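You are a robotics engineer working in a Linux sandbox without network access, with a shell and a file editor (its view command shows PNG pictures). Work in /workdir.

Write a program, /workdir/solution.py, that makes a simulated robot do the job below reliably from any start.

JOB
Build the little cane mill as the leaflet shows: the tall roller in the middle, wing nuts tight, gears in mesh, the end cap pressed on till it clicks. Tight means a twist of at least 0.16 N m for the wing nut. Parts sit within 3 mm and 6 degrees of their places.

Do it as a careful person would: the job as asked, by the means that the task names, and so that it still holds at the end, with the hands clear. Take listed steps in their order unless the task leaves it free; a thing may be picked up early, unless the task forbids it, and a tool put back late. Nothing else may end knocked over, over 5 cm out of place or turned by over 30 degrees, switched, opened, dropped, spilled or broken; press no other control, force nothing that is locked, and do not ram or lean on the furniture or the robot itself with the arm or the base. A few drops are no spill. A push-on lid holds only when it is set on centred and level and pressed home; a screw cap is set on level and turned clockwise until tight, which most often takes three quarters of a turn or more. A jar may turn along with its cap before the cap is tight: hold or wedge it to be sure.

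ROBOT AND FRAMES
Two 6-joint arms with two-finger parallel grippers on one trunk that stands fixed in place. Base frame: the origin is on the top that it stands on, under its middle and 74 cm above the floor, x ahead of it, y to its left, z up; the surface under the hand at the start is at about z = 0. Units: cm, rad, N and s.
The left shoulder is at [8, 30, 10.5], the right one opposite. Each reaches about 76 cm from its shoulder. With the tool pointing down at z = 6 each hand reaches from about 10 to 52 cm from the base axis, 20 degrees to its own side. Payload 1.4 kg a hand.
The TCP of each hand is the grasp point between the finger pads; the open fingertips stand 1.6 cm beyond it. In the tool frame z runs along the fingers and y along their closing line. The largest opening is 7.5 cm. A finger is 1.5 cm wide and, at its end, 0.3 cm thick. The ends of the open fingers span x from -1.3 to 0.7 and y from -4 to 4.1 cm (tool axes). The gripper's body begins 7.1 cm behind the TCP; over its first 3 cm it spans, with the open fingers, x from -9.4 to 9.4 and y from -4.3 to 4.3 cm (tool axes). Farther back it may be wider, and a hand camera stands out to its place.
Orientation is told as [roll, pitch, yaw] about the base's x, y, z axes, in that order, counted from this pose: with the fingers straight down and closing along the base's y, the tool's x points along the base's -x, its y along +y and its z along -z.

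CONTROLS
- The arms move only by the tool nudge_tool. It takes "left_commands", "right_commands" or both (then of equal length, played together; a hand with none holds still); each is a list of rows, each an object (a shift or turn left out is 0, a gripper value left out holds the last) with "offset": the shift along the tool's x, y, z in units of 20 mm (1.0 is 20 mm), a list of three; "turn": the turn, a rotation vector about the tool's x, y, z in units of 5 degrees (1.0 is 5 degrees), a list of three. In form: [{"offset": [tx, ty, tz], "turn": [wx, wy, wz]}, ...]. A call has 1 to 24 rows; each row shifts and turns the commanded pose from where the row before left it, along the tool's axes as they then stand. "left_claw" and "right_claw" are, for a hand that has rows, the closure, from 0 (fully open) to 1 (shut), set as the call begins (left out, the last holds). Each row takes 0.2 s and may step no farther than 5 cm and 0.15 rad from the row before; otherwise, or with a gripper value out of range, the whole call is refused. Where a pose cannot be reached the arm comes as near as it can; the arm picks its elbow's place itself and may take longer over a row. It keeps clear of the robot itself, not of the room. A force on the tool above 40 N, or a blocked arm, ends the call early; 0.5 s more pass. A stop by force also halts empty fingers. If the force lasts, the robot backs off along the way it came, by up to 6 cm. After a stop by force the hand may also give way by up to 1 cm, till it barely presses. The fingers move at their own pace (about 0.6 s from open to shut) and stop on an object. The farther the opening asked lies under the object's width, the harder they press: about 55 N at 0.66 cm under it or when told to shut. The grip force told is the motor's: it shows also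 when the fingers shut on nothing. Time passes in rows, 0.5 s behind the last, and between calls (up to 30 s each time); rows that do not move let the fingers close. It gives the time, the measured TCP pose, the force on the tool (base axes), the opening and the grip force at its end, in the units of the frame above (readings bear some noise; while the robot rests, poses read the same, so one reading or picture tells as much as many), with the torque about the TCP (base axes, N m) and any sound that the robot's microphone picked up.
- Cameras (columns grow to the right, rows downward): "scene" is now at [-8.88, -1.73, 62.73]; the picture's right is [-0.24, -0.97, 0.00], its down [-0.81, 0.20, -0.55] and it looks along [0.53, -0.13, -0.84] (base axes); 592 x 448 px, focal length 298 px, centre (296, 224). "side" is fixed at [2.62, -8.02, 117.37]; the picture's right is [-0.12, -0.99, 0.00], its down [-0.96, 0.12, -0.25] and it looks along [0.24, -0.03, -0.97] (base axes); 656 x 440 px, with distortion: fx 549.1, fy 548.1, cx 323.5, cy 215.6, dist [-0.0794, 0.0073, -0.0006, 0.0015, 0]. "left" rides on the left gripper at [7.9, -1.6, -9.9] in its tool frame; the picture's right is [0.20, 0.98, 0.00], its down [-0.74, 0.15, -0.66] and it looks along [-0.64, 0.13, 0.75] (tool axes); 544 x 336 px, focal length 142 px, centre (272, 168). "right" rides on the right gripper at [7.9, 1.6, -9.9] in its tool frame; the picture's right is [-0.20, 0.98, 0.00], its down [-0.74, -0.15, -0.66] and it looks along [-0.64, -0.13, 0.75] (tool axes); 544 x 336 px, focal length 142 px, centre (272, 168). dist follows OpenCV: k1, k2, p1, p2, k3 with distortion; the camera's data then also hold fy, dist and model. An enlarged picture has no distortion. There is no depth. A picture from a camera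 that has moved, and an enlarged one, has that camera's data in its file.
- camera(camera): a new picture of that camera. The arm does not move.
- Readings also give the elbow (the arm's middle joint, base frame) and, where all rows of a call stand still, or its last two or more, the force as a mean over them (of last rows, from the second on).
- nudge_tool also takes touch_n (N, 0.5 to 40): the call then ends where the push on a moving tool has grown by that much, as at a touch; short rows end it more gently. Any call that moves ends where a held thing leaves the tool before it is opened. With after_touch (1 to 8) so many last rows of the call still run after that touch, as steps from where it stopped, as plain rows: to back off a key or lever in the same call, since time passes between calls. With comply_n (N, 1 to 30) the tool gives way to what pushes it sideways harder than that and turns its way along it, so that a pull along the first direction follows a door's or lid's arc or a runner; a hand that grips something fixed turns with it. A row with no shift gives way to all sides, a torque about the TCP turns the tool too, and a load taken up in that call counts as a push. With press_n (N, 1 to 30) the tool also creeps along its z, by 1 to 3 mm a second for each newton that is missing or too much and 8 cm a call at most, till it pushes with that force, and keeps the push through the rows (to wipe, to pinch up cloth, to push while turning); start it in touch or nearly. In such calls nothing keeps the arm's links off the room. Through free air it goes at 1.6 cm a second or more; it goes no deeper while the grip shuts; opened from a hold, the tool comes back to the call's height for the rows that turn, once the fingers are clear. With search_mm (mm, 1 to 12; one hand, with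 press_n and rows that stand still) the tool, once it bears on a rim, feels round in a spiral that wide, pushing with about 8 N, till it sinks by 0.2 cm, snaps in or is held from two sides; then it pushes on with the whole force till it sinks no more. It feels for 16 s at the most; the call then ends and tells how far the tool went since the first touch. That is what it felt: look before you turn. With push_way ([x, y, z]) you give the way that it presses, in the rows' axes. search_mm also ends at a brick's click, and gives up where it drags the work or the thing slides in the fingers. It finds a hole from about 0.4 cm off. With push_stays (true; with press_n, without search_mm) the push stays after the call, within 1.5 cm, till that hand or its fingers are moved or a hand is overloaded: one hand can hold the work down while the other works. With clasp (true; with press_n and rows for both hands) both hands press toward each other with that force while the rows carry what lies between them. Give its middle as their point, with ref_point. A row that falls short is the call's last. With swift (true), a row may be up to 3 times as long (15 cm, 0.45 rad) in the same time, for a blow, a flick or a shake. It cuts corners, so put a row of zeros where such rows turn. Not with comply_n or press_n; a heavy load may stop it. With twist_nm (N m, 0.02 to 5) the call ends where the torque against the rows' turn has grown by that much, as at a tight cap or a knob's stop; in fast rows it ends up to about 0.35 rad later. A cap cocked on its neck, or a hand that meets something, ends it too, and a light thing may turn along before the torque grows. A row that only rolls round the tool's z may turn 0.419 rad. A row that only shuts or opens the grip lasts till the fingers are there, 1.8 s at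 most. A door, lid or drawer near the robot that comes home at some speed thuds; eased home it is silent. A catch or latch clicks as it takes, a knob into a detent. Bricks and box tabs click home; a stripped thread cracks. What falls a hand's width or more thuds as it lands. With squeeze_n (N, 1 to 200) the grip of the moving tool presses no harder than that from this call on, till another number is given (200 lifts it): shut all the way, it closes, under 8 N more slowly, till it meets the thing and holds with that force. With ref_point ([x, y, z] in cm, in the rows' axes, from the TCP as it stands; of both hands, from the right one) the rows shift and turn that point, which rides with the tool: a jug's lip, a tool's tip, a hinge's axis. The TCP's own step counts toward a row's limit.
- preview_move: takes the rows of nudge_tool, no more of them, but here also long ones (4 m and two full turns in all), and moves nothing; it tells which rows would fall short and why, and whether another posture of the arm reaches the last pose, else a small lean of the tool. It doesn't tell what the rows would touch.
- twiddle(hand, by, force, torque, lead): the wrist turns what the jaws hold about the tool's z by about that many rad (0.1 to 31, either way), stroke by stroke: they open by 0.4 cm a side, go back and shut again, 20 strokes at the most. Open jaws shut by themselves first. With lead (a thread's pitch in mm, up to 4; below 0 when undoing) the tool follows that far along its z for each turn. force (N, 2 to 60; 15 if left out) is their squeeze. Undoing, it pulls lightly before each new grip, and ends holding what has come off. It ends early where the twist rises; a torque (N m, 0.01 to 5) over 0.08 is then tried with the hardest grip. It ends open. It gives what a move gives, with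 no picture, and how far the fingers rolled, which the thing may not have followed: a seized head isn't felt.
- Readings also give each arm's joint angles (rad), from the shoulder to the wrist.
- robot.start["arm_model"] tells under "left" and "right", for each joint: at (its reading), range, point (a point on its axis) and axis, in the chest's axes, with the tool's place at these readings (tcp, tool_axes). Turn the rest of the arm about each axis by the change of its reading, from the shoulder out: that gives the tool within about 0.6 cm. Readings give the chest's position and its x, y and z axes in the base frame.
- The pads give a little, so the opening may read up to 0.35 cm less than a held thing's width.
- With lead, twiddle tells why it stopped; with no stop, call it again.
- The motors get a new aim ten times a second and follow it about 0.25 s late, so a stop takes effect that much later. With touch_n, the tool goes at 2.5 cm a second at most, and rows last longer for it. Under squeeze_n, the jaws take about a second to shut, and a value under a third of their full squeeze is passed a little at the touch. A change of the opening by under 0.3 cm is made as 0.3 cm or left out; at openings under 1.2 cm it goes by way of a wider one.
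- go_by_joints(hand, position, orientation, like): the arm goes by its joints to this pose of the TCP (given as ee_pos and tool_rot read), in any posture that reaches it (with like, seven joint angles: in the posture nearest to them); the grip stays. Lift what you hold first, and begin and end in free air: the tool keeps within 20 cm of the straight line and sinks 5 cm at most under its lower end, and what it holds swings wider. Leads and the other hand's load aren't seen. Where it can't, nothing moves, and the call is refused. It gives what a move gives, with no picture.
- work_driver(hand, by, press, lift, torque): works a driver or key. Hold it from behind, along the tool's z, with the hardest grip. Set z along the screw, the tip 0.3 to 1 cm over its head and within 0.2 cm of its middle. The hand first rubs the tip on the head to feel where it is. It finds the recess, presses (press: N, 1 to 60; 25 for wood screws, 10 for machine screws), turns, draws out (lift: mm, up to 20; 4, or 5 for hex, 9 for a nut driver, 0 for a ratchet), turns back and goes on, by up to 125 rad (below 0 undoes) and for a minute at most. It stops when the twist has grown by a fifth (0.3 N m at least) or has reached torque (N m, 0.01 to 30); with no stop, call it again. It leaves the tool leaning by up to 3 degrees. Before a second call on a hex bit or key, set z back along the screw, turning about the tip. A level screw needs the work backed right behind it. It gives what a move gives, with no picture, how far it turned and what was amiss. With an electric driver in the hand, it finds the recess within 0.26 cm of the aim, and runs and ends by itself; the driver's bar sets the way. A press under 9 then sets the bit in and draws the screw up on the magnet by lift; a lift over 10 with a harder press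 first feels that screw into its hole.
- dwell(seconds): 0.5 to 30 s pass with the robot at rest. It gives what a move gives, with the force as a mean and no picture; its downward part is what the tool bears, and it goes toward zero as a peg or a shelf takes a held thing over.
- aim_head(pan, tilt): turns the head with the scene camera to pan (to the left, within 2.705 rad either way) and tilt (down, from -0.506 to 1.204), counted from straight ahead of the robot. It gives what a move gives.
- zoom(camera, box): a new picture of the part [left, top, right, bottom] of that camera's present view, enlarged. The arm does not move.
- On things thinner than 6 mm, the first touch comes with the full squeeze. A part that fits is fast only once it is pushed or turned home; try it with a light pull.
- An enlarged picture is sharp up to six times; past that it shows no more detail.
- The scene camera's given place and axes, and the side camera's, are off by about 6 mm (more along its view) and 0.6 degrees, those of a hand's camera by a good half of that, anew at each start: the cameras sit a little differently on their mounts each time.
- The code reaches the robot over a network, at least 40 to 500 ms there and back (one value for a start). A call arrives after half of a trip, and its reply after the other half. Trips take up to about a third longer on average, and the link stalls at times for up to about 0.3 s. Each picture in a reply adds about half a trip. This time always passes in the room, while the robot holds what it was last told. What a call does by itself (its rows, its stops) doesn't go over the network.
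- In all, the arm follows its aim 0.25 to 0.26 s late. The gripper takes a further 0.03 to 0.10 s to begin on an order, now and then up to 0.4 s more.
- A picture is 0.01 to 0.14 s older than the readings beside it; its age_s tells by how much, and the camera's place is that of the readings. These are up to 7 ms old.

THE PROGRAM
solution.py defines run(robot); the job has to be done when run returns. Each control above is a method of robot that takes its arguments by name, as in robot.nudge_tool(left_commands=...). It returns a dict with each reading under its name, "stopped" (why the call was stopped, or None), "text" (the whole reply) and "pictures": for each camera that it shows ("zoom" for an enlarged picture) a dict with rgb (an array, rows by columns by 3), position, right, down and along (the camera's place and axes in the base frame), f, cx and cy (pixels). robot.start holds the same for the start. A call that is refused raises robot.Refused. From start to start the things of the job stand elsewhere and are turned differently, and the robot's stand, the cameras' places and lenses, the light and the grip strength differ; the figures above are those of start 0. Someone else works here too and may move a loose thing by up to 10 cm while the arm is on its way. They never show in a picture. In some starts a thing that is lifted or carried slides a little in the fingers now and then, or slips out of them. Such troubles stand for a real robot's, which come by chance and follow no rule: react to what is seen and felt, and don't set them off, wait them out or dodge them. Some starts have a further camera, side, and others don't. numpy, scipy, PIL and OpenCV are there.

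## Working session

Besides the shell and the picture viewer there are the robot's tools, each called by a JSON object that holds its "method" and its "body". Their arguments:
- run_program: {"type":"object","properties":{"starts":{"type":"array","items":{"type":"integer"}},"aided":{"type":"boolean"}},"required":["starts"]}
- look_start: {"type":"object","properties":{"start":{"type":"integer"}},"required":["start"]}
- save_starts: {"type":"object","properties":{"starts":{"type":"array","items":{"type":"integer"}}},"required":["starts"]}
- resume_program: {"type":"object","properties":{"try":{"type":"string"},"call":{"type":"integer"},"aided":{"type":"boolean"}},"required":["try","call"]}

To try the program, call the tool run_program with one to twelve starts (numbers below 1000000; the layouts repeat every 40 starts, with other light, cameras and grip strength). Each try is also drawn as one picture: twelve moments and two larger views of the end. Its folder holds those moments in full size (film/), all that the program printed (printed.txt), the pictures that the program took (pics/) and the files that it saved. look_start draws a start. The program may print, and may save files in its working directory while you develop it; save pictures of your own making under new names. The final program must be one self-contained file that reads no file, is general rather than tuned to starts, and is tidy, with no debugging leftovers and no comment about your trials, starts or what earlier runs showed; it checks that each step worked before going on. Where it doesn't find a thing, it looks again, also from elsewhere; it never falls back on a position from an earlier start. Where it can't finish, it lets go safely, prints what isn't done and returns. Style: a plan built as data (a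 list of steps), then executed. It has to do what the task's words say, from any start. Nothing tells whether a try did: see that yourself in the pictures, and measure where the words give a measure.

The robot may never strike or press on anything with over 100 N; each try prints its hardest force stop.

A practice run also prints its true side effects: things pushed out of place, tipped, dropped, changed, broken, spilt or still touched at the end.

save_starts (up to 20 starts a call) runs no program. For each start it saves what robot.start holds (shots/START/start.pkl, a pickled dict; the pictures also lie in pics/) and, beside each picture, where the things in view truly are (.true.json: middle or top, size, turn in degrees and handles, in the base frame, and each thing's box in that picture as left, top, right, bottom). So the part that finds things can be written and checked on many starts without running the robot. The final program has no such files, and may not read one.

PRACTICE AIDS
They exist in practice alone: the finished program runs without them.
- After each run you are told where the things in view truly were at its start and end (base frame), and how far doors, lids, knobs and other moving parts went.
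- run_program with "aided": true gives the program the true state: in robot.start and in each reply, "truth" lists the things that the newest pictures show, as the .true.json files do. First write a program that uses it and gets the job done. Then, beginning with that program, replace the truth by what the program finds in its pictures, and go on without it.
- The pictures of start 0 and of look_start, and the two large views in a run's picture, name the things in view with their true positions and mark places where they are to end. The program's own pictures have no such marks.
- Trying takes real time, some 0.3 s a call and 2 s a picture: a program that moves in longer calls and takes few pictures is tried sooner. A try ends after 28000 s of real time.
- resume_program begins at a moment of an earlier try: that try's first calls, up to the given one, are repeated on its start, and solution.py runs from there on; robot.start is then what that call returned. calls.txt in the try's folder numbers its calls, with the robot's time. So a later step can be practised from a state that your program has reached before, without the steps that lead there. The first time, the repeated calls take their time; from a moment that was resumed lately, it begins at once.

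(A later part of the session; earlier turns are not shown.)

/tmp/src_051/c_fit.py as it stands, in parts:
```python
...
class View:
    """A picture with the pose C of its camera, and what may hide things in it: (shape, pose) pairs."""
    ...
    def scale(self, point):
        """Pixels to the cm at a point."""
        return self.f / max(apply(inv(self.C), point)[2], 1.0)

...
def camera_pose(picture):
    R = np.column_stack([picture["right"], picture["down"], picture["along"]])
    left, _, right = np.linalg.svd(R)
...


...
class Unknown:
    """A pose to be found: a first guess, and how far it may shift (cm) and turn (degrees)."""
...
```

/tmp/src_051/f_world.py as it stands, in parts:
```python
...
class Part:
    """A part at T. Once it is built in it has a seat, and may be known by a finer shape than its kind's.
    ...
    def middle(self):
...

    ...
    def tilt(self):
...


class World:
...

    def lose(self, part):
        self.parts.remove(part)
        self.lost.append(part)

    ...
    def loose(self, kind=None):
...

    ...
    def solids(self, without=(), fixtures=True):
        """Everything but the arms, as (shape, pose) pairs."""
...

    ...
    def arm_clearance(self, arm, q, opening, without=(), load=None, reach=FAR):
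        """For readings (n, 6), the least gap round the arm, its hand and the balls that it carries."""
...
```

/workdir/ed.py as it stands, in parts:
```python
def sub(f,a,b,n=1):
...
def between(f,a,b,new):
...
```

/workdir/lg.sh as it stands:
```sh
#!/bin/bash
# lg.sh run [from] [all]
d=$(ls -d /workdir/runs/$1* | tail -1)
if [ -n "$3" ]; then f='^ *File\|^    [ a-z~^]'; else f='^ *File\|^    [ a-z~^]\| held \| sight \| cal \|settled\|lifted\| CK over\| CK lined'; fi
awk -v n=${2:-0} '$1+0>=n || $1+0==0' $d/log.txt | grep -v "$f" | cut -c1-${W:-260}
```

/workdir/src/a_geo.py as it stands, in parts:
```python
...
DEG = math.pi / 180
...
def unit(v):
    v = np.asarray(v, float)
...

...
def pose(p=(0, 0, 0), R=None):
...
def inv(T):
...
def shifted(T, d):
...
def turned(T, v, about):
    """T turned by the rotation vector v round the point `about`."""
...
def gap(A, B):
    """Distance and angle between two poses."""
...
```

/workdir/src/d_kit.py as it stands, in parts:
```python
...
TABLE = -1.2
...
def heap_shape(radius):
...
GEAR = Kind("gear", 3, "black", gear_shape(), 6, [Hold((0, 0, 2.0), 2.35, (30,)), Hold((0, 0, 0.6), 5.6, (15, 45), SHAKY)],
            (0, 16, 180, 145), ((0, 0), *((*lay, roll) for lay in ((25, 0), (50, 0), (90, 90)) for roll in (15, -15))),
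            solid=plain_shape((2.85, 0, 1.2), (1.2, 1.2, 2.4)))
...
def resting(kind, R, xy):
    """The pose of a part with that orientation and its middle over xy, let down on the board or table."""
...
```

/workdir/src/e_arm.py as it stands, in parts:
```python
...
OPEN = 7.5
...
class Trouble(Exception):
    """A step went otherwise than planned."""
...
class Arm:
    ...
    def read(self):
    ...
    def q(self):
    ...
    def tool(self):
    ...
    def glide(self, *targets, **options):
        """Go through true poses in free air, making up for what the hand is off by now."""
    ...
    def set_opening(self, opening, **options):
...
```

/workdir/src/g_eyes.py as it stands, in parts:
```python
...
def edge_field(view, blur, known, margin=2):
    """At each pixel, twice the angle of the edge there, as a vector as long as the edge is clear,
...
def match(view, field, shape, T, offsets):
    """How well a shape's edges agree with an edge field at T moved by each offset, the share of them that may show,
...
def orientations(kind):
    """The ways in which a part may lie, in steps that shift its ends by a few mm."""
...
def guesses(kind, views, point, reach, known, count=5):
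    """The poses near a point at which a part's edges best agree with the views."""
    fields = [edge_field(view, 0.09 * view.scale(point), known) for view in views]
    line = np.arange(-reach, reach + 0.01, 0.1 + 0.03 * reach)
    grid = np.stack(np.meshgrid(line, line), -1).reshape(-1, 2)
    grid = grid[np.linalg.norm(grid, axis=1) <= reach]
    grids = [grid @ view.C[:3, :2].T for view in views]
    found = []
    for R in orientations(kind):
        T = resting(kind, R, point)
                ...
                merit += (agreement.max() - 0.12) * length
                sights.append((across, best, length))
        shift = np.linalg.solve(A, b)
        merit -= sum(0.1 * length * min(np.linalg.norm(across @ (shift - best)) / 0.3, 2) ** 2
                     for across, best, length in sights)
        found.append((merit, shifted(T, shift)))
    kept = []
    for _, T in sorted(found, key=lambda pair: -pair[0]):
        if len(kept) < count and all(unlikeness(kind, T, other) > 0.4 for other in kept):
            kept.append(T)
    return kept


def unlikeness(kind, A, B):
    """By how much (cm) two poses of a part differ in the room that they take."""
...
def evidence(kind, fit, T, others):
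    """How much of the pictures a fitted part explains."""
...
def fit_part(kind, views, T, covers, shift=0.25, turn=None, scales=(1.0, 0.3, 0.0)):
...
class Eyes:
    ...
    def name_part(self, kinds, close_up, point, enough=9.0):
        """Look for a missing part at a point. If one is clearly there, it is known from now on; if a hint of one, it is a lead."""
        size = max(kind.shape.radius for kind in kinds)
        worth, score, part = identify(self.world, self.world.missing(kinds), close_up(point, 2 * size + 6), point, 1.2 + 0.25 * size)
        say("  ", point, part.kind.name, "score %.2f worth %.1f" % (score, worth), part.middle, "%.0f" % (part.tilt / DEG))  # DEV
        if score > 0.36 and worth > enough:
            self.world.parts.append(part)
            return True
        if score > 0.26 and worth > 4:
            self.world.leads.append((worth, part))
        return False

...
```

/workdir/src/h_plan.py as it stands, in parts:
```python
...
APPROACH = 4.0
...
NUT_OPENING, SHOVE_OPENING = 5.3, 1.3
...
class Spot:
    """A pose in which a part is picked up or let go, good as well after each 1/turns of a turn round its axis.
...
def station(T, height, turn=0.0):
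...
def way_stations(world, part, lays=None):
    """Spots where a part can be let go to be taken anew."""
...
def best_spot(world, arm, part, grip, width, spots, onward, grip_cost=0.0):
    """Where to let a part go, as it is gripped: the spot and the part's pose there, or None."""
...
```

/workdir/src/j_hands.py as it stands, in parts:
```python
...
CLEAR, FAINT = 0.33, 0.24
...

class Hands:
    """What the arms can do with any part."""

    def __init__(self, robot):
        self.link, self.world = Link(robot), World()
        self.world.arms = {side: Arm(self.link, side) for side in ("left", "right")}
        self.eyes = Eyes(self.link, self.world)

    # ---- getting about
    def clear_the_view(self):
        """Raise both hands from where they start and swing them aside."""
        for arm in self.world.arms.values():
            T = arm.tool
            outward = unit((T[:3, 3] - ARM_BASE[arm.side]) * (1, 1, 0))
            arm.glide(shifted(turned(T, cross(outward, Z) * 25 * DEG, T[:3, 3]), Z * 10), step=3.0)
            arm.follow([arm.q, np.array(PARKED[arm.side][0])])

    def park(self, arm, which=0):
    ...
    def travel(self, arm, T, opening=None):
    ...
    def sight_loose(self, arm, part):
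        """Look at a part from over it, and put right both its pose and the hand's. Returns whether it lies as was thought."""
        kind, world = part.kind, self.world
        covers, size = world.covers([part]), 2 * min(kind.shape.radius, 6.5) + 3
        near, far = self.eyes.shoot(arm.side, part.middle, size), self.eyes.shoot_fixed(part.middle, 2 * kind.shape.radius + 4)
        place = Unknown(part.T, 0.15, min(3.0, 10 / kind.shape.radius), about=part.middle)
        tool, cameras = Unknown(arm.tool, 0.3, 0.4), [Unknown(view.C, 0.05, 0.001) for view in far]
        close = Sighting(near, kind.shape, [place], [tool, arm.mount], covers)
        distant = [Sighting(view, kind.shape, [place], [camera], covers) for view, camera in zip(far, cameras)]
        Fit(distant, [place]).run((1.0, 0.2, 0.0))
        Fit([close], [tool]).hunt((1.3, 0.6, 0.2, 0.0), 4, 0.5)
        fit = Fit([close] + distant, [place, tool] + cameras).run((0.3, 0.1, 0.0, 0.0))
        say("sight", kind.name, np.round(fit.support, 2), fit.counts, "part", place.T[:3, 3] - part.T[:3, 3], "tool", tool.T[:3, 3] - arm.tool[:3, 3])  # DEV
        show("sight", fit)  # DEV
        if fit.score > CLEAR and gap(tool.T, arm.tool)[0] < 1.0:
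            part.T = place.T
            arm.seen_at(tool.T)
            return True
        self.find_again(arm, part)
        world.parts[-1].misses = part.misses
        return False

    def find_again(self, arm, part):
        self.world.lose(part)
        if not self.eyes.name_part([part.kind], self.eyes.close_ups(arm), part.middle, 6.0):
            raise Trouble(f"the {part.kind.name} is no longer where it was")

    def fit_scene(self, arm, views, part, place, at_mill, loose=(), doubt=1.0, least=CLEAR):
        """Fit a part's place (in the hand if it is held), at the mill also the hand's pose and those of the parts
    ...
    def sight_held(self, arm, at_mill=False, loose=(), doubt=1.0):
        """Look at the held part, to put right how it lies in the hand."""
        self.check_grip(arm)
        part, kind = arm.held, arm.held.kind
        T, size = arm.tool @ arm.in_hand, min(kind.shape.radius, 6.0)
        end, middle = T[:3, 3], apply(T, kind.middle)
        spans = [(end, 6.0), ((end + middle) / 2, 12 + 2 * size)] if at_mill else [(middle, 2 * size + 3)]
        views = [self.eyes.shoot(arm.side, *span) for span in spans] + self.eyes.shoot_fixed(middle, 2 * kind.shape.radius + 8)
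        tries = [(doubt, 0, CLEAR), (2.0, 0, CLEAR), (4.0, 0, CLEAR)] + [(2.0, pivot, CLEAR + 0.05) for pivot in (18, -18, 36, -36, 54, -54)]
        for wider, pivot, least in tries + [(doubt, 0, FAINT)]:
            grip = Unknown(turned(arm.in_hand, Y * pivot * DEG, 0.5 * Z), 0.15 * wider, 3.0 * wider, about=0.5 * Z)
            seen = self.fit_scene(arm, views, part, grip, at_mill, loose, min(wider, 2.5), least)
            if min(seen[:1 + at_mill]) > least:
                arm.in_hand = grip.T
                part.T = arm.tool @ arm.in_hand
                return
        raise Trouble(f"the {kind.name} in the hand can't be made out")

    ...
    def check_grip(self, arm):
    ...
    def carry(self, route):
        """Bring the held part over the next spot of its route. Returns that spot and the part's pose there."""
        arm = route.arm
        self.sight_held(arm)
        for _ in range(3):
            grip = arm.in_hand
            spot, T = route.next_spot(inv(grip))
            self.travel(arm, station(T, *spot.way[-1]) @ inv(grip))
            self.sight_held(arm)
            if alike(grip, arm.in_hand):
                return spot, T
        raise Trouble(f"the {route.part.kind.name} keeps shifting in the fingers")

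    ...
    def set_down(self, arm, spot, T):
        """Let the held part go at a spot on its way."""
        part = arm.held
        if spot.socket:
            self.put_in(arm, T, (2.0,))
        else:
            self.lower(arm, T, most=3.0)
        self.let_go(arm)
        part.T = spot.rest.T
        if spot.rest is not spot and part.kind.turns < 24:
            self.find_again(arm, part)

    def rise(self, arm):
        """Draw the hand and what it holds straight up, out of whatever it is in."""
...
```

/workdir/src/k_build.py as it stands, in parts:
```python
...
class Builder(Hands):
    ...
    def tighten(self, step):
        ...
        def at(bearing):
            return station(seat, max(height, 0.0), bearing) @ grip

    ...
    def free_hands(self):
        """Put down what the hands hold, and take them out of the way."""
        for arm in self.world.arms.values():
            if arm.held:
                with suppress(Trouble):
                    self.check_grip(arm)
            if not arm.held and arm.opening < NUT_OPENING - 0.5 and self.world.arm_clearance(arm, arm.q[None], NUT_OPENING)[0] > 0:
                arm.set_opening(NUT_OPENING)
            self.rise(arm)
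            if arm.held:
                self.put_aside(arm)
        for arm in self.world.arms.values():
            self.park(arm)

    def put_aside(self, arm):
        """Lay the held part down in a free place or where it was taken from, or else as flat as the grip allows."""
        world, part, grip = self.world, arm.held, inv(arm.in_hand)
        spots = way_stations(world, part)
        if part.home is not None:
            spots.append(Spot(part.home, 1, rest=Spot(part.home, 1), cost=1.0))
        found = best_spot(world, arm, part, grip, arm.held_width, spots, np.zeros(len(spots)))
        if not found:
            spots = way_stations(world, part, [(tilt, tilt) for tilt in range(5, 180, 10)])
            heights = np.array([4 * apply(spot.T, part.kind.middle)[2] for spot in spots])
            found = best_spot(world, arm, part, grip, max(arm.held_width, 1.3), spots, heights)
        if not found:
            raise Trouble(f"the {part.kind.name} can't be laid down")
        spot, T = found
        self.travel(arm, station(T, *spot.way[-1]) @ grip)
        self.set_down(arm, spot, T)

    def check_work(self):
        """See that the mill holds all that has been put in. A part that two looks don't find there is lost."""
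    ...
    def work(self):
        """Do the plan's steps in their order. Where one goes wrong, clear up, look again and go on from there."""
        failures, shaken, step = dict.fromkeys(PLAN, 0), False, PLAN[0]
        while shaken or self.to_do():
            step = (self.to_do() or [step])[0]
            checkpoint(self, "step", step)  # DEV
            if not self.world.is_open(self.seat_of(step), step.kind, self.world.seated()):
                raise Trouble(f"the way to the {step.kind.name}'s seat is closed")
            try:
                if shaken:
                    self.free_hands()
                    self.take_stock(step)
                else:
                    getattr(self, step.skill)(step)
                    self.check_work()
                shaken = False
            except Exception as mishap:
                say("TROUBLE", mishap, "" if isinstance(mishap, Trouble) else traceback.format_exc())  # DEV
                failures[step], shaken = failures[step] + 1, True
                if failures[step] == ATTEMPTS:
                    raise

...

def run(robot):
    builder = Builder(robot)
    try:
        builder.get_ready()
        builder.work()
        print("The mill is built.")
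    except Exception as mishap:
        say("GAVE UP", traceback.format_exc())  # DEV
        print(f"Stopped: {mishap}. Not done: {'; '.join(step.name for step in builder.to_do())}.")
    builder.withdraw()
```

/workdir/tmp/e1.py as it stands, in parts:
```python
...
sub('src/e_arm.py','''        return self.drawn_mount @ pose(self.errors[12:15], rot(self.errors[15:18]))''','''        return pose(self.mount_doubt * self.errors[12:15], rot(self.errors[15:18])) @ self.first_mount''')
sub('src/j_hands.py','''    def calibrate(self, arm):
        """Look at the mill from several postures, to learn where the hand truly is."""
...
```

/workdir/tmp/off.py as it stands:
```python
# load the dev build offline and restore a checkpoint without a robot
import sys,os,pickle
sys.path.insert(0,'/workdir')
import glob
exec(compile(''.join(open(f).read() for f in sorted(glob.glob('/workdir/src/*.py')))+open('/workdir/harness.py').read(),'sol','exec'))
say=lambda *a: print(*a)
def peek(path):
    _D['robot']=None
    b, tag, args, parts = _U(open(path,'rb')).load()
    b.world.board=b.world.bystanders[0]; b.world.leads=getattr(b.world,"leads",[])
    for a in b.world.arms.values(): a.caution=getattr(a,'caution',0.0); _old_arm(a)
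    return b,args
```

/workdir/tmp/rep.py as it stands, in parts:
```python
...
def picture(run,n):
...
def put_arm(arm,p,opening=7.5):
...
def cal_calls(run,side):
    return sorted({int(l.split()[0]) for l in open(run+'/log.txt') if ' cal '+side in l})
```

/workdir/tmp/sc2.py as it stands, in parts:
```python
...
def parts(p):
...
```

```bash
cd /workdir && W=200 ./lg.sh 052_start250 1360 | grep -v still | head -60; echo; W=200 ./lg.sh 052_start256 1700 all | grep -v "still\| mill \|CK" | head -70
```

```text
1360 4525 opened [-0.11  0.06 -0.08] [-0.34 -0.12 -0.  ]
1364 4530 seen gear [0.51 0.44] [0.51 0.54 0.64] [235, 319, 2] place [-0.02  0.02 -0.07] [ 0.21  0.09 -0.31] tool [ 0.06 -0.03 -0.02] 0.2
1365 4532 TRUE [([32.5, -11.9, 13.5], -30.0, 0), ([32.5, -16.9, 13.5], 45.0, 0), ([58.5, -41.4, 1.7], -28.0, 9)]
1367 4534 mill 0.64 [245, 139] [-0.02  0.02 -0.  ] -0.11
1367 4534 CK step mesh the left gear
1371 4543 turn side roller ['-39:0.51', '-38:0.51', '-9:0.26', '19:0.51', '20:0.51', '20:0.51'] -> 19.9 [242, 256]
1373 4546 turn gear ['-16:0.15', '-12:0.16', '-0:0.56', '-0:0.56', '0:0.56', '12:0.16'] -> -0.4 [450, 450]
1373 4546 CK step mesh the left gear
1376 4551 mill 0.66 [245, 277] [-0.01  0.02 -0.  ] -0.09
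1394 4570    [12.8 24.1  1.2] gear score 0.10 worth -4.7 [13.64 22.24  1.73] 146
1396 4573    [-7.6 -4.4  1.2] gear score 0.16 worth -2.4 [-5.32 -4.09  2.87] 81
1398 4577    [13.4 15.7  1.2] gear score 0.11 worth -4.6 [14.01 17.87  1.7 ] 142
1400 4580    [-28.   32.8   0. ] gear score 0.11 worth 14.0 [-27.39  32.34   1.7 ] 88
1402 4583    [-15.1   8.2   0. ] gear score 0.13 worth 14.2 [-15.5    8.98   0.89] 19
1404 4586    [ 22.4 -28.1   0. ] gear score 0.34 worth 13.3 [ 25.01 -28.9    1.4 ] 9
1406 4589    [-7.6  4.   1.2] gear score 0.13 worth -3.7 [-5.4   4.07  3.17] 88
1408 4592    [-7.6  7.9  1.2] gear score 0.12 worth -3.9 [-5.69  9.07  2.76] 93
1410 4596    [-14.5  14.5   0. ] gear score 0.15 worth 7.7 [-15.5   12.46   0.48] 149
1426 4615    [-7.6 -4.4  1.2] gear score 0.13 worth -3.5 [-5.05 -4.1   2.68] 88
1428 4618    [12.8 24.1  1.2] gear score 0.13 worth -3.6 [11.87 23.04  2.81] 90
1430 4621    [-28.   32.8   0. ] gear score 0.19 worth 17.6 [-27.52  32.55   1.4 ] 76
1432 4624    [13.1 16.   1.2] gear score 0.09 worth -4.6 [12.48 18.    1.61] 146
1434 4627    [-15.1   8.2   0. ] gear score 0.12 worth 15.2 [-15.44   8.64   0.31] 145
1436 4631    [-7.6  4.   1.2] gear score 0.12 worth -4.1 [-5.62  4.11  2.82] 87
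1438 4635    [-7.6  7.9  1.2] gear score 0.15 worth -3.0 [-6.06  9.87  2.91] 93
1440 4638    [ 22.4 -28.1   0. ] gear score 0.31 worth 13.1 [ 24.65 -28.67   1.73] 10
1442 4641    [ -6.7 -22.1   1.2] gear score 0.06 worth -6.3 [ -9.03 -22.05   2.9 ] 88
1444 4644    [-14.5  14.2   0. ] gear score 0.13 worth 8.5 [-15.49  12.27   0.43] 148
1450 4655    [ 25.01 -28.9    1.4 ] gear score 0.48 worth 21.6 [ 25.96 -29.41   0.56] 9
1450 4655 CK step mesh the left gear
1453 4661 turn side roller ['-29:0.26', '-1:0.51', '0:0.51', '1:0.51', '2:0.51', '2:0.51'] -> 19.9 [242, 256]
1455 4664 turn gear ['-17:0.15', '-7:0.18', '-0:0.56', '0:0.56', '0:0.56', '12:0.16'] -> -0.3 [450, 450]
1455 4665 TROUBLE no gear is within reach 
1455 4665 CK step mesh the left gear
1457 4668 mill 0.66 [245, 277] [-0.01  0.02 -0.  ] -0.09
1463 4673 CK step mesh the left gear
1465 4676 turn side roller ['-29:0.26', '-1:0.51', '-0:0.51', '1:0.51', '1:0.51', '2:0.51'] -> 20.6 [242, 254]
1467 4678 turn gear ['-16:0.15', '-7:0.18', '-0:0.56', '-0:0.56', '0:0.56', '12:0.16'] -> -0.3 [450, 450]
1467 4679 TROUBLE no gear is within reach 
1467 4679 CK step mesh the left gear
1469 4682 mill 0.66 [245, 277] [-0.01  0.02 -0.  ] -0.09
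1475 4688 CK step mesh the left gear
1477 4690 turn side roller ['-29:0.26', '-1:0.51', '-1:0.51', '0:0.51', '1:0.51', '2:0.51'] -> 20.6 [242, 254]
1479 4693 turn gear ['-16:0.15', '-12:0.16', '-0:0.56', '-0:0.56', '-0:0.56', '12:0.16'] -> -0.3 [450, 450]
1479 4694 TROUBLE no gear is within reach 
1479 4694 CK step mesh the left gear
1481 4697 mill 0.66 [245, 277] [-0.01  0.02 -0.  ] -0.09
1487 4703 CK step mesh the left gear
1489 4705 turn side roller ['-29:0.26', '-1:0.51', '-1:0.51', '0:0.51', '1:0.51', '2:0.51'] -> 20.7 [242, 254]
1491 4708 turn gear ['-16:0.16', '-12:0.16', '-0:0.56', '0:0.56', '0:0.56', '12:0.16'] -> -0.3 [450, 450]
1491 4709 TROUBLE no gear is within reach 
1491 4709 CK step mesh the left gear
1493 4712 mill 0.66 [245, 278] [-0.01  0.02 -0.  ] -0.09
1499 4719 CK step mesh the left gear
1501 4722 turn side roller ['-29:0.26', '-2:0.51', '-1:0.51', '-0:0.51', '1:0.51', '2:0.50'] -> 20.6 [242, 254]
1503 4725 turn gear ['-16:0.15', '-12:0.16', '-0:0.56', '-0:0.56', '-0:0.56', '12:0.16'] -> -0.4 [450, 450]
1503 4726 TROUBLE no gear is within reach 
1503 4726 CK step mesh the left gear
1505 4729 mill 0.66 [245, 278] [-0.01  0.02 -0.  ] -0.09
1511 4737 CK step mesh the left gear

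1700 4465 lifted [-1.9, 0.3, -2.4] 5.47 [ 0.01 -0.06  2.91] [-0.07  0.35  0.16 -0.18  0.02 -0.09]
1704 4468 held gear [0.39 0.  ] [0.39 0.34 0.  ] [220, 15, 0] place [ 0.07  0.04 -0.04] [ 0.71  2.02 -0.57] tool [-0.1   0.03 -0.1 ] 0.0
1710 4481 held gear [0.41 0.  ] [0.41 0.29 0.26] [261, 318, 175] place [-0.03 -0.01  0.1 ] [ 1.18 -0.42  0.22] tool [-0.03  0.06 -0.07] 0.6
1711 4483    down 0 [-0.09  0.12  1.75] [0.15 0.34 0.34] [-0.2, -0.1, -0.8] 
1712 4485    down 0 [-0.13  0.12  0.66] [0.15 0.34 0.34] [-0.3, 0.5, -0.7] 
1713 4488    down 0 [-0.07  0.29  0.03] [0.52 0.34 0.26] [-0.4, -1.9, 0.8] 
1714 4495    down 3 [-0.15  0.26  0.01] [ 0.37  0.26 -0.15] [1.4, -2.3, 2.1] 
1716 4505 opened [0.22 0.07 0.01] [0.1  0.33 0.31]
1717 4507 route mesh the left gear right 5.9 [ -4.   -40.     2.85] tilt 90 w 2.35 lean 42 [-0.53  0.92  2.83]
1723 4518 sight gear [0.06 0.   0.06] [337, 0, 219] part [ 0.01 -0.08  0.02] tool [-0.06  0.25 -0.1 ]
1726 4521    [ -4.   -40.     2.85] gear score 0.14 worth 3.7 [ -3.22 -42.19   2.81] 94
1726 4521 TROUBLE the gear is no longer where it was 
1749 4547    [ -4.  -46.1   0. ] gear score 0.36 worth 31.5 [ -4.   -45.22   1.23] 0
1751 4549 turn side roller ['-33:0.25', '-17:0.28', '-1:0.44', '-0:0.44', '1:0.43', '24:0.22'] -> 21.7 [241, 250]
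1753 4552 turn gear ['-15:0.16', '-14:0.16', '-0:0.54', '-0:0.54', '-0:0.54', '12:0.17'] -> -0.7 [450, 450]
1753 4552 route mesh the left gear right 2.7 [ -4.   -45.22   1.23] tilt 0 w 2.35 lean 25 [-0.31  0.53  3.2 ]
1758 4559 sight gear [0.43 0.46 0.  ] [360, 99, 0] part [ 0.01 -0.03 -0.03] tool [ 0.01  0.26 -0.03]
1761 4563 at grip None [0.02 0.03 0.06] open 4.19/4.20 [1.2, 0.0, 0.5]
1762 4564 gripped 0.00 of 2.35 45.3 [0.7, -0.3, 0.5]
1764 4566 TROUBLE the grip on the gear missed 
1776 4578 turn side roller ['-31:0.25', '-17:0.28', '-1:0.44', '-0:0.44', '1:0.44', '23:0.26'] -> 21.6 [241, 249]
1778 4581 turn gear ['-15:0.16', '-13:0.16', '-0:0.54', '-0:0.54', '0:0.54', '5:0.20'] -> -0.7 [450, 450]
1778 4581 route mesh the left gear right 3.3 [ -4.   -45.25   1.21] tilt 0 w 2.35 lean 35 [-0.41  0.7   3.08]
1783 4588 sight gear [0.44 0.46 0.38] [346, 199, 45] part [0.02 0.05 0.03] tool [-0.03  0.27 -0.03]
1789 4594 at grip None [ 0.04  0.03 -0.02] open 4.21/4.20 [-1.2, -0.6, 1.4]
1790 4595 gripped 0.00 of 2.35 41.5 [-2.1, 3.4, -1.0]
1792 4597 TROUBLE the grip on the gear missed 
1804 4609 turn side roller ['-33:0.25', '-17:0.28', '-1:0.43', '-0:0.44', '1:0.44', '23:0.26'] -> 21.4 [241, 249]
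1806 4611 turn gear ['-15:0.16', '-6:0.19', '-0:0.54', '-0:0.54', '0:0.54', '6:0.20'] -> -0.7 [450, 450]
1806 4611 route mesh the left gear right 5.7 [ -3.99 -45.2    1.23] tilt 0 w 2.35 lean 25 [-0.31  0.53  3.2 ]
1811 4618 sight gear [0.44 0.5  0.  ] [358, 92, 0] part [-0.01 -0.05 -0.03] tool [-0.04  0.23 -0.01]
1815 4622 at grip None [0.1  0.08 0.07] open 4.23/4.20 [0.2, 0.6, 1.0]
1816 4623 gripped 0.00 of 2.35 40.2 [0.1, -0.8, -0.1]
1818 4625 TROUBLE the grip on the gear missed 
1830 4635 turn side roller ['-32:0.25', '-17:0.28', '-1:0.44', '0:0.44', '1:0.44', '23:0.26'] -> 22.5 [241, 250]
1832 4637 turn gear ['-15:0.16', '-14:0.16', '-0:0.54', '-0:0.54', '0:0.54', '12:0.16'] -> -0.7 [450, 450]
1832 4671 route mesh the left gear right 6.3 [ -4.   -45.25   1.21] tilt 0 w 2.35 lean 35 [-0.41  0.7   3.08]
1838 4700 sight gear [0.44 0.46 0.39] [344, 199, 45] part [0.02 0.05 0.02] tool [-0.06  0.25 -0.04]
1843 4705 at grip None [0.06 0.06 0.07] open 4.23/4.20 [-0.5, -1.0, 1.9]
1844 4706 gripped 0.00 of 2.35 38.8 [0.5, 0.8, -0.6]
1846 4708 TROUBLE the grip on the gear missed 
1858 4720 turn side roller ['-31:0.24', '-18:0.28', '-2:0.44', '-1:0.44', '0:0.44', '22:0.26'] -> 21.4 [241, 249]
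1860 4723 turn gear ['-15:0.16', '-13:0.16', '-0:0.54', '-0:0.54', '-0:0.54', '12:0.17'] -> -0.8 [450, 450]
1860 4767 route mesh the left gear right 6.8 [ -3.98 -45.2    1.23] tilt 0 w 2.35 lean 0 [-0.06  0.1   3.1 ]
1865 4794 sight gear [0.42 0.43 0.42] [396, 252, 36] part [-0.01  0.    0.  ] tool [-0.    0.25 -0.  ]
1870 4798 at grip None [-0.01  0.03  0.05] open 4.23/4.20 [-0.3, 0.0, 0.2]
1871 4799 gripped 0.00 of 2.35 43.7 [-0.1, 0.1, -0.2]
1873 4801 TROUBLE the grip on the gear missed 
1885 4813 turn side roller ['-33:0.25', '-17:0.28', '-1:0.44', '0:0.44', '1:0.44', '22:0.27'] -> 21.4 [241, 249]
1887 4815 turn gear ['-16:0.16', '-13:0.16', '-0:0.54', '0:0.54', '0:0.54', '12:0.17'] -> -0.7 [450, 450]
1887 4861 route mesh the left gear right 6.8 [ -3.98 -45.19   1.23] tilt 0 w 2.35 lean 5 [-0.01  0.02  3.11]
1894 4887 sight gear [0.43 0.44 0.42] [399, 197, 4] part [-0.   -0.03 -0.01] tool [0.06 0.17 0.02]
1900 4893 at grip None [-0.05 -0.06 -0.02] open 4.23/4.20 [1.8, -1.0, 1.0]
1901 4893 gripped 0.00 of 2.35 45.1 [-1.2, 1.4, 0.7]
1903 4895 TROUBLE the grip on the gear missed 
1916 4907 turn side roller ['-32:0.25', '-17:0.28', '-1:0.44', '-0:0.44', '1:0.44', '23:0.26'] -> 21.4 [241, 249]
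1918 4910 turn gear ['-15:0.16', '-14:0.16', '-0:0.54', '-0:0.54', '-0:0.54', '12:0.17'] -> -0.8 [450, 450]
1918 4947 route mesh the left gear right 7.3 [ -3.99 -45.23   1.22] tilt 0 w 2.35 lean 25 [ 0.18 -0.31  3.05]
1923 4976 sight gear [0.36 0.43 0.46] [286, 259, 98] part [-0.    0.04  0.01] tool [ 0.03  0.08 -0.09]
1927 4980 at grip None [0.03 0.02 0.05] open 4.16/4.20 [0.2, -1.5, 0.1]
1928 4981 gripped 0.00 of 2.35 45.4 [-1.2, 1.3, -0.7]
1930 4983 TROUBLE the grip on the gear missed 
1930 4983 GAVE UP Traceback (most recent call last):
<run_path>.Trouble: the grip on the gear missed

1932 4987 END
```

```bash
cd /workdir && export OMP_NUM_THREADS=1 OPENBLAS_NUM_THREADS=1 && cat > tmp/g1.py <<'EOF'
exec(open('tmp/off.py').read()); exec(open('tmp/rep.py').read())
b,args=peek('runs/052_start250/ck/1455.pkl')
print([(s.half,T[:3,3]) for s,T in b.world.bystanders[1:]], b.world.loose(GEAR)[0].middle)
ims=[picture('runs/052_start250',n)['rgb'] for n in (1448,1449,1450)]+[picture('runs/052_start256',n)['rgb'] for n in (1756,1757,1758)]
ims=[cv2.copyMakeBorder(i[...,::-1],0,448-i.shape[0],0,656-i.shape[1],0) for i in ims]
cv2.imwrite('tmp/m.jpg',np.vstack([np.hstack(ims[:3]),np.hstack(ims[3:])]))
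EOF
python3 tmp/g1.py
```

```text
[(array([ 9.5 , 21.  , 12.85]), array([21.39,  0.02, -1.16])), (array([10.8, 10.8,  5.5]), array([ 32.07, -37.32,  -1.2 ]))] [ 25.96 -29.41   0.56]
```

View /workdir/tmp/m.jpg

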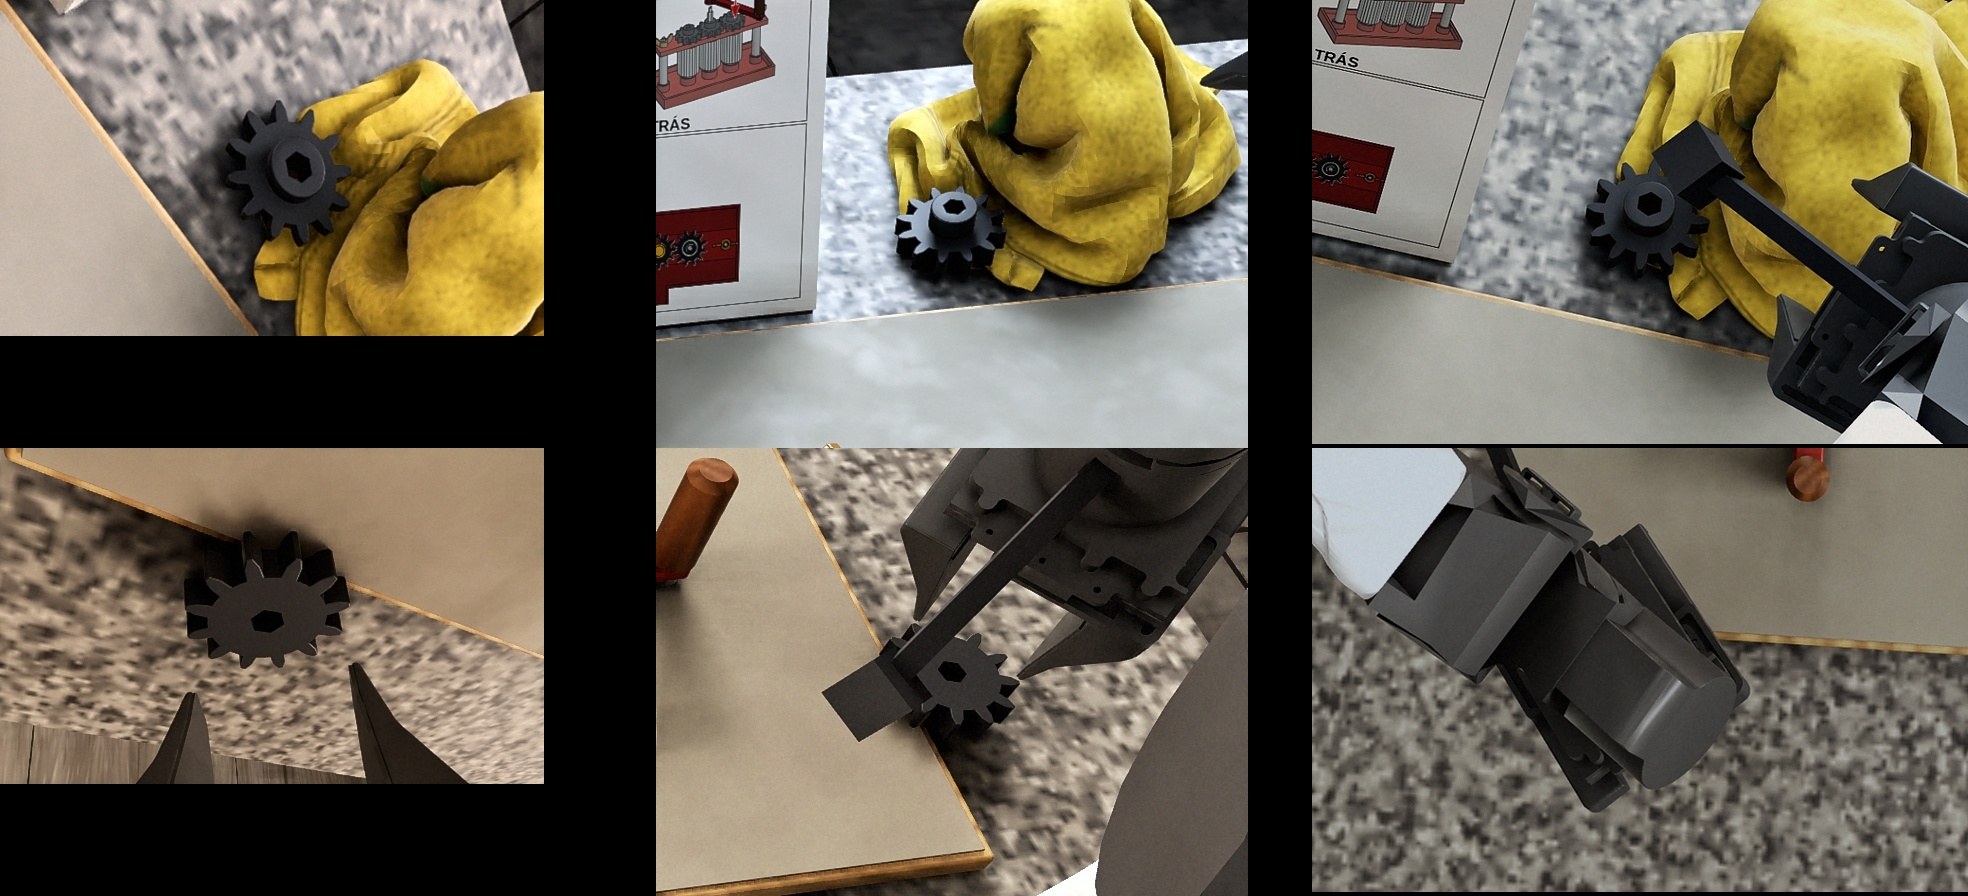

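```bash
cd /workdir && export OMP_NUM_THREADS=1 OPENBLAS_NUM_THREADS=1 && cat > tmp/g2.py <<'EOF'
exec(open('tmp/off.py').read()); exec(open('tmp/rep.py').read())
run='runs/052_start256'
b,args=peek(run+'/ck/1749.pkl'); w=b.world; g=w.loose(GEAR)[0]; w.lose(g)
def fixed(n,cam): 
    p=picture(run,n); return View(p,b.eyes.fixes[cam]@camera_pose(p),cam,[c for a in w.arms.values() for c in a.covers()],b.eyes.greys[cam])
def test(views,point,reach):
    covers,known=w.covers(),w.solids(fixtures=False)
    for T in guesses(GEAR,views,point,reach,known,8):
        fit,T2=fit_part(GEAR,views,T,covers)
        print('%.0f'%(Part(GEAR,T).tilt/DEG),Part(GEAR,T).middle,'->','%.0f'%(Part(GEAR,T2).tilt/DEG),Part(GEAR,T2).middle,'%.2f %.1f'%(fit.score,evidence(GEAR,fit,T2,covers)),np.round(fit.support,2),fit.counts)
print([l for l in open(run+'/log.txt') if 1727<=int(l.split()[0] if l.split() and l.split()[0].isdigit() else 0)<=1749 and 'gear' in l])
cams=list(b.eyes.fixes)
test([fixed(1748,cams[0]),fixed(1749,cams[1])],np.array([-4,-46.1,0]),2.2)
arm=w.arms['right']; p=picture(run,1756); put_arm(arm,p,4.2); arm.first_mount=arm.first_mount
EOF
python3 tmp/g2.py
```

```text
['1749 4547    [ -4.  -46.1   0. ] gear score 0.36 worth 31.5 [ -4.   -45.22   1.23] 0\n', '1749 4547 CK step mesh the left gear\n']
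0 [ -3.98 -45.13   1.19] -> 0 [ -4.   -45.22   1.23] 0.36 31.5 [0.45 0.26] [259, 197]
145 [ -4.42 -45.45   1.38] -> 156 [ -4.22 -45.39   1.13] 0.23 19.4 [0.11 0.34] [212, 228]
145 [ -4.42 -45.45   1.52] -> 152 [ -4.3  -45.42   1.4 ] 0.20 17.4 [0.11 0.28] [219, 226]
145 [ -3.44 -45.23   1.37] -> 159 [ -3.49 -45.16   1.47] 0.20 15.9 [0.11 0.3 ] [221, 224]
90 [ -5.94 -45.22   1.65] -> 85 [ -6.03 -45.3    1.63] 0.15 17.6 [0.11 0.19] [196, 264]
145 [ -4.28 -45.12   1.18] -> 153 [ -4.44 -45.12   1.08] 0.18 18.5 [0.12 0.25] [217, 224]
145 [ -4.43 -45.29   1.38] -> 155 [ -4.31 -45.33   1.21] 0.19 17.9 [0.12 0.25] [214, 224]
0 [ -4.03 -45.17   1.28] -> 0 [ -4.   -45.22   1.23] 0.36 31.5 [0.44 0.26] [259, 197]
```

```bash
cd /workdir && export OMP_NUM_THREADS=1 OPENBLAS_NUM_THREADS=1 && cat >> tmp/g2.py <<'EOF'
views=[fixed(1748,cams[0]),fixed(1749,cams[1])]
for R in orientations(GEAR):
    if R[2,2]<-0.99:
        T=resting(GEAR,R,np.array([-4,-46.1,0])); print(Part(GEAR,T).middle)
        T=resting(GEAR,R,np.array([-4,-45.25,0])); print(Part(GEAR,T).middle)
        T=shifted(T,-Z*Part(GEAR,T).middle[2])
        fit,T2=fit_part(GEAR,views,T,w.covers()); print(Part(GEAR,T2).middle,'%.2f %.1f'%(fit.score,evidence(GEAR,fit,T2,w.covers())),np.round(fit.support,2))
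EOF
python3 tmp/g2.py | tail -9
```

```text
[ -4.  -46.1   0. ]
[ -4.   -45.25   0.  ]
[ -3.99 -45.27   0.  ] 0.61 11.9 [0.61 0.  ]
[ -4.  -46.1   0. ]
[ -4.   -45.25   0.  ]
[ -3.99 -45.26  -0.01] 0.55 11.5 [0.55 0.  ]
[ -4.  -46.1   0. ]
[ -4.   -45.25   0.  ]
[ -3.99 -45.27  -0.01] 0.55 11.4 [0.55 0.  ]
```

```bash
cd /workdir && export OMP_NUM_THREADS=1 OPENBLAS_NUM_THREADS=1 && sed -i '/^arm=w.arms/d' tmp/g2.py && cat >> tmp/g2.py <<'EOF'
point=np.array([-4,-46.1,0]); reach=2.2; known=w.solids(fixtures=False)
fields = [edge_field(view, 0.09 * view.scale(point), known) for view in views]
line = np.arange(-reach, reach + 0.01, 0.1 + 0.03 * reach)
grid = np.stack(np.meshgrid(line, line), -1).reshape(-1, 2); grid = grid[np.linalg.norm(grid, axis=1) <= reach]
for R in orientations(GEAR):
    if abs(R[2,2])>0.99:
        T=resting(GEAR,R,point); o=[]
        for v,f in zip(views,fields):
            offs=grid@v.C[:3,:2].T; a,_,l=match(v,f,GEAR.pattern,T,offs); o+=['%.2f %.0f'%(a.max(),l),offs[a.argmax()]]
        print('%.0f'%R[2,2],*o)
EOF
python3 tmp/g2.py | tail -15
```

```text
[ -4.  -46.1   0. ]
[ -4.   -45.25   0.  ]
[ -4.02 -45.21   0.05] 0.47 34.1 [0.59 0.32]
[ -4.  -46.1   0. ]
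[ -4.   -45.25   0.  ]
[ -4.01 -45.21   0.05] 0.43 32.7 [0.54 0.29]
[ -4.  -46.1   0. ]
[ -4.   -45.25   0.  ]
[ -4.01 -45.21   0.05] 0.44 32.7 [0.54 0.3 ]
1 0.09 25 [0.09 0.37 0.02] 0.10 24 [ 0.85 -1.05 -0.23]
1 0.18 25 [-0.    0.71 -0.07] 0.14 24 [0.06 1.02 0.22]
1 0.18 25 [ 0.02  0.88 -0.07] 0.21 24 [0.06 1.02 0.22]
-1 0.07 24 [-0.05  0.38 -0.07] 0.12 19 [0.06 1.02 0.22]
-1 0.07 22 [0.37 1.33 0.11] 0.10 19 [-1.08  0.63  0.14]
-1 0.15 23 [0.18 1.02 0.02] 0.12 19 [0.08 0.7  0.15]
```

```bash
cd /workdir && export OMP_NUM_THREADS=1 OPENBLAS_NUM_THREADS=1 && cat > tmp/e2.py <<'EOF'
exec(open('ed.py').read())
sub('src/g_eyes.py','''    """The poses near a point at which a part's edges best agree with the views."""''','''    """The poses near a point at which a part's edges best agree with the views: the best few, and the best at each tilt."""''')
sub('src/g_eyes.py','''        if len(kept) < count and all(unlikeness(kind, T, other) > 0.4 for other in kept):
''','''        new_tilt = all(abs(T[2, 2] - other[2, 2]) > 0.01 for other in kept)
        if new_tilt or len(kept) < count and all(unlikeness(kind, T, other) > 0.4 for other in kept):
''')
sub('src/g_eyes.py','''            self.world.parts.append(part)
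            return True''','''            self.world.add(part)
            return True''')
sub('src/f_world.py','''    def lose(self, part):''','''    def add(self, part):
        """Take in a part that has been seen. If it lies on the cloth, the cloth is flat there."""
        self.parts.append(part)
        for i, (shape, T) in enumerate(self.bystanders[2:], 2):
            radius = np.linalg.norm((part.middle - T[:3, 3])[:2]) - 4.0
            if radius < shape.half[0] - 2.0:
                self.bystanders[i] = (heap_shape(max(radius, 2.0)), T)

    def lose(self, part):''')
sub('src/j_hands.py','''        self.find_again(arm, part)
        world.parts[-1].misses = part.misses
        return False
''','''        self.find_again(arm, part)
        return False
''')
sub('src/j_hands.py','''            raise Trouble(f"the {part.kind.name} is no longer where it was")
''','''            raise Trouble(f"the {part.kind.name} is no longer where it was")
        self.world.parts[-1].misses = part.misses
''')
sub('src/j_hands.py','''                return False
            raise Trouble(f"the grip on''','''                return False
            self.find_again(arm, part)
            raise Trouble(f"the grip on''')
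sub('src/j_hands.py','''        self.check_grip(arm)
        part.misses = ()
        return True
''','''        self.sight_held(arm)
        if gap(inv(arm.in_hand), route.grip)[0] > 1.5:
            self.set_down(arm, Spot(part.home, 1), part.home)
            return False
        part.misses = ()
        return True
''')
sub('src/j_hands.py','''        arm = route.arm
        self.sight_held(arm)
        for _ in range(3):''','''        arm = route.arm
        for _ in range(3):''')
sub('src/j_hands.py','''        part.T = spot.rest.T
        if spot.rest is not spot and part.kind.turns < 24:
            self.find_again(arm, part)
''','''        part.T = (spot.rest or spot).T
        if spot.rest not in (None, spot) and part.kind.turns < 24:
            self.find_again(arm, part)
''')
between('src/j_hands.py','''        tries = [(doubt, 0, CLEAR)''','''            seen = self.fit_scene(arm, views, part, grip''','''        tries = [(arm.in_hand, wider, CLEAR) for wider in (doubt, 2.0, 4.0)] + [(slip, 2.5, CLEAR + 0.05) for slip in slips(arm)]
        for guess, wider, least in tries + [(arm.in_hand, doubt, FAINT)]:
            grip = Unknown(guess, 0.15 * wider, 3.0 * wider, about=0.5 * Z)
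''')
sub('src/j_hands.py','''class Hands:''','''def slips(arm):
    """How the held part may lie after it has pivoted between the pads or, if it is long, slid along them."""
    pivots = [turned(arm.in_hand, Y * angle * DEG, 0.5 * Z) for angle in (18, -18, 36, -36, 54, -54)]
    shape, down = arm.held.kind.shape, unit(arm.tool[2, :3] * (-1, 0, -1))
    along = arm.in_hand[:3, shape.half.argmax()]
    ways = [down] + [way for way in (along, -along) if -0.5 < way @ down < 0.95]
    return [shifted(arm.in_hand, far * way) for far in (1.5, 2.5, 3.5, 4.5) for way in ways if far < shape.half.max()] + pivots


class Hands:''')
sub('src/k_build.py','''            return station(seat, max(height, 0.0), bearing) @ grip''','''            return station(seat, max(height - 0.15, 0.0), bearing) @ grip''')
between('src/k_build.py','''            if arm.held:
                with suppress(Trouble):
                    self.check_grip(arm)''','''        for arm in self.world.arms.values():
            self.park(arm)

    def put_aside''','''            made_out = False
            if arm.held:
                with suppress(Trouble):
                    self.sight_held(arm)
                    made_out = True
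            if not arm.held and arm.opening < NUT_OPENING - 0.5 and self.world.arm_clearance(arm, arm.q[None], NUT_OPENING)[0] > 0:
                arm.set_opening(NUT_OPENING)
            self.rise(arm)
            if arm.held:
                self.put_aside(arm, made_out)
''')
between('src/k_build.py','''    def put_aside(self, arm):''','''        found = best_spot(world, arm, part, grip, arm.held_width''','''    def put_aside(self, arm, made_out):
        """Lay the held part down in a free place or where it was taken from, or else as flat as the grip allows.
        If it can't be made out in the hand, feel for the ground from higher up."""
        world, part, grip = self.world, arm.held, inv(arm.in_hand)
        spots = [spot for spot in way_stations(world, part) if made_out or not spot.socket]
        if part.home is not None:
            spots.append(Spot(part.home, 1, cost=1.0))
''')
sub('src/k_build.py','''        self.travel(arm, station(T, *spot.way[-1]) @ grip)
        self.set_down(arm, spot, T)

    def check_work''','''        self.travel(arm, station(T, 3.0 if made_out else 6.0) @ grip)
        self.set_down(arm, spot, T)

    def check_work''')
between('src/k_build.py','''        try:
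            self.free_hands()
        except Exception:''','''def run(robot)''','''        with suppress(Exception):
            self.free_hands()
            return
        for arm in self.world.arms.values():
            with suppress(Trouble):
                T = arm.tool
                if arm.held:
                    arm.glide(shifted(T, Z * (TABLE - T[2, 3])), step=0.6, touch_n=8)
                arm.held = None
                arm.set_opening(min(arm.opening + 1.5, OPEN))
                arm.glide(arm.tool @ pose(-Z * APPROACH), shifted(T, 6 * Z) @ pose(-Z * APPROACH), touch_n=12)
        with suppress(Exception):
            self.free_hands()


''')
EOF
python3 tmp/e2.py; cat ed.py; grep -n "sight_held(arm)" src/*.py; sed -n '/def set_down/,/def rise/p' src/j_hands.py; sed -n '/def free_hands/,/def check_work/p' src/k_build.py; python3 tmp/g2.py | head -12
```

```text
def sub(f,a,b,n=1):
    f='/workdir/src/'+f if '/' not in f else f
    s=open(f).read(); assert s.count(a)>=1,(f,a); assert n==0 or s.count(a)==1,('many',f,a); open(f,'w').write(s.replace(a,b))
def between(f,a,b,new):
    f='/workdir/src/'+f if '/' not in f else f
    s=open(f).read(); i=s.index(a); j=s.index(b,i) if b else len(s); open(f,'w').write(s[:i]+new+s[j:])
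src/j_hands.py:308:        self.sight_held(arm)
src/j_hands.py:348:            self.sight_held(arm)
src/k_build.py:210:                    self.sight_held(arm)
    def set_down(self, arm, spot, T):
        """Let the held part go at a spot on its way."""
        part = arm.held
        if spot.socket:
            self.put_in(arm, T, (2.0,))
        else:
            self.lower(arm, T, most=3.0)
        self.let_go(arm)
        part.T = (spot.rest or spot).T
        if spot.rest not in (None, spot) and part.kind.turns < 24:
            self.find_again(arm, part)

    def rise(self, arm):
    def free_hands(self):
        """Put down what the hands hold, and take them out of the way."""
        for arm in self.world.arms.values():
            made_out = False
            if arm.held:
                with suppress(Trouble):
                    self.sight_held(arm)
                    made_out = True
            if not arm.held and arm.opening < NUT_OPENING - 0.5 and self.world.arm_clearance(arm, arm.q[None], NUT_OPENING)[0] > 0:
                arm.set_opening(NUT_OPENING)
            self.rise(arm)
            if arm.held:
                self.put_aside(arm, made_out)
        for arm in self.world.arms.values():
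            self.park(arm)

    def put_aside(self, arm, made_out):
        """Lay the held part down in a free place or where it was taken from, or else as flat as the grip allows.
        If it can't be made out in the hand, feel for the ground from higher up."""
        world, part, grip = self.world, arm.held, inv(arm.in_hand)
        spots = [spot for spot in way_stations(world, part) if made_out or not spot.socket]
        if part.home is not None:
            spots.append(Spot(part.home, 1, cost=1.0))
        found = best_spot(world, arm, part, grip, arm.held_width, spots, np.zeros(len(spots)))
        if not found:
            spots = way_stations(world, part, [(tilt, tilt) for tilt in range(5, 180, 10)])
            heights = np.array([4 * apply(spot.T, part.kind.middle)[2] for spot in spots])
            found = best_spot(world, arm, part, grip, max(arm.held_width, 1.3), spots, heights)
        if not found:
            raise Trouble(f"the {part.kind.name} can't be laid down")
        spot, T = found
        self.travel(arm, station(T, 3.0 if made_out else 6.0) @ grip)
        self.set_down(arm, spot, T)

    def check_work(self):
['1749 4547    [ -4.  -46.1   0. ] gear score 0.36 worth 31.5 [ -4.   -45.22   1.23] 0\n', '1749 4547 CK step mesh the left gear\n']
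0 [ -3.98 -45.13   1.19] -> 0 [ -4.   -45.22   1.23] 0.36 31.5 [0.45 0.26] [259, 197]
145 [ -4.42 -45.45   1.38] -> 156 [ -4.22 -45.39   1.13] 0.23 19.4 [0.11 0.34] [212, 228]
145 [ -4.42 -45.45   1.52] -> 152 [ -4.3  -45.42   1.4 ] 0.20 17.4 [0.11 0.28] [219, 226]
145 [ -3.44 -45.23   1.37] -> 159 [ -3.49 -45.16   1.47] 0.20 15.9 [0.11 0.3 ] [221, 224]
90 [ -5.94 -45.22   1.65] -> 85 [ -6.03 -45.3    1.63] 0.15 17.6 [0.11 0.19] [196, 264]
145 [ -4.28 -45.12   1.18] -> 153 [ -4.44 -45.12   1.08] 0.18 18.5 [0.12 0.25] [217, 224]
145 [ -4.43 -45.29   1.38] -> 155 [ -4.31 -45.33   1.21] 0.19 17.9 [0.12 0.25] [214, 224]
0 [ -4.03 -45.17   1.28] -> 0 [ -4.   -45.22   1.23] 0.36 31.5 [0.44 0.26] [259, 197]
16 [ -3.6  -45.24   1.8 ] -> 16 [ -3.59 -45.15   1.49] 0.15 15.9 [0.09 0.2 ] [260, 276]
180 [ -3.79 -45.11  -0.02] -> 180 [ -4.01 -45.21   0.05] 0.44 32.7 [0.54 0.3 ] [214, 160]
[ -4.  -46.1   0. ]
```

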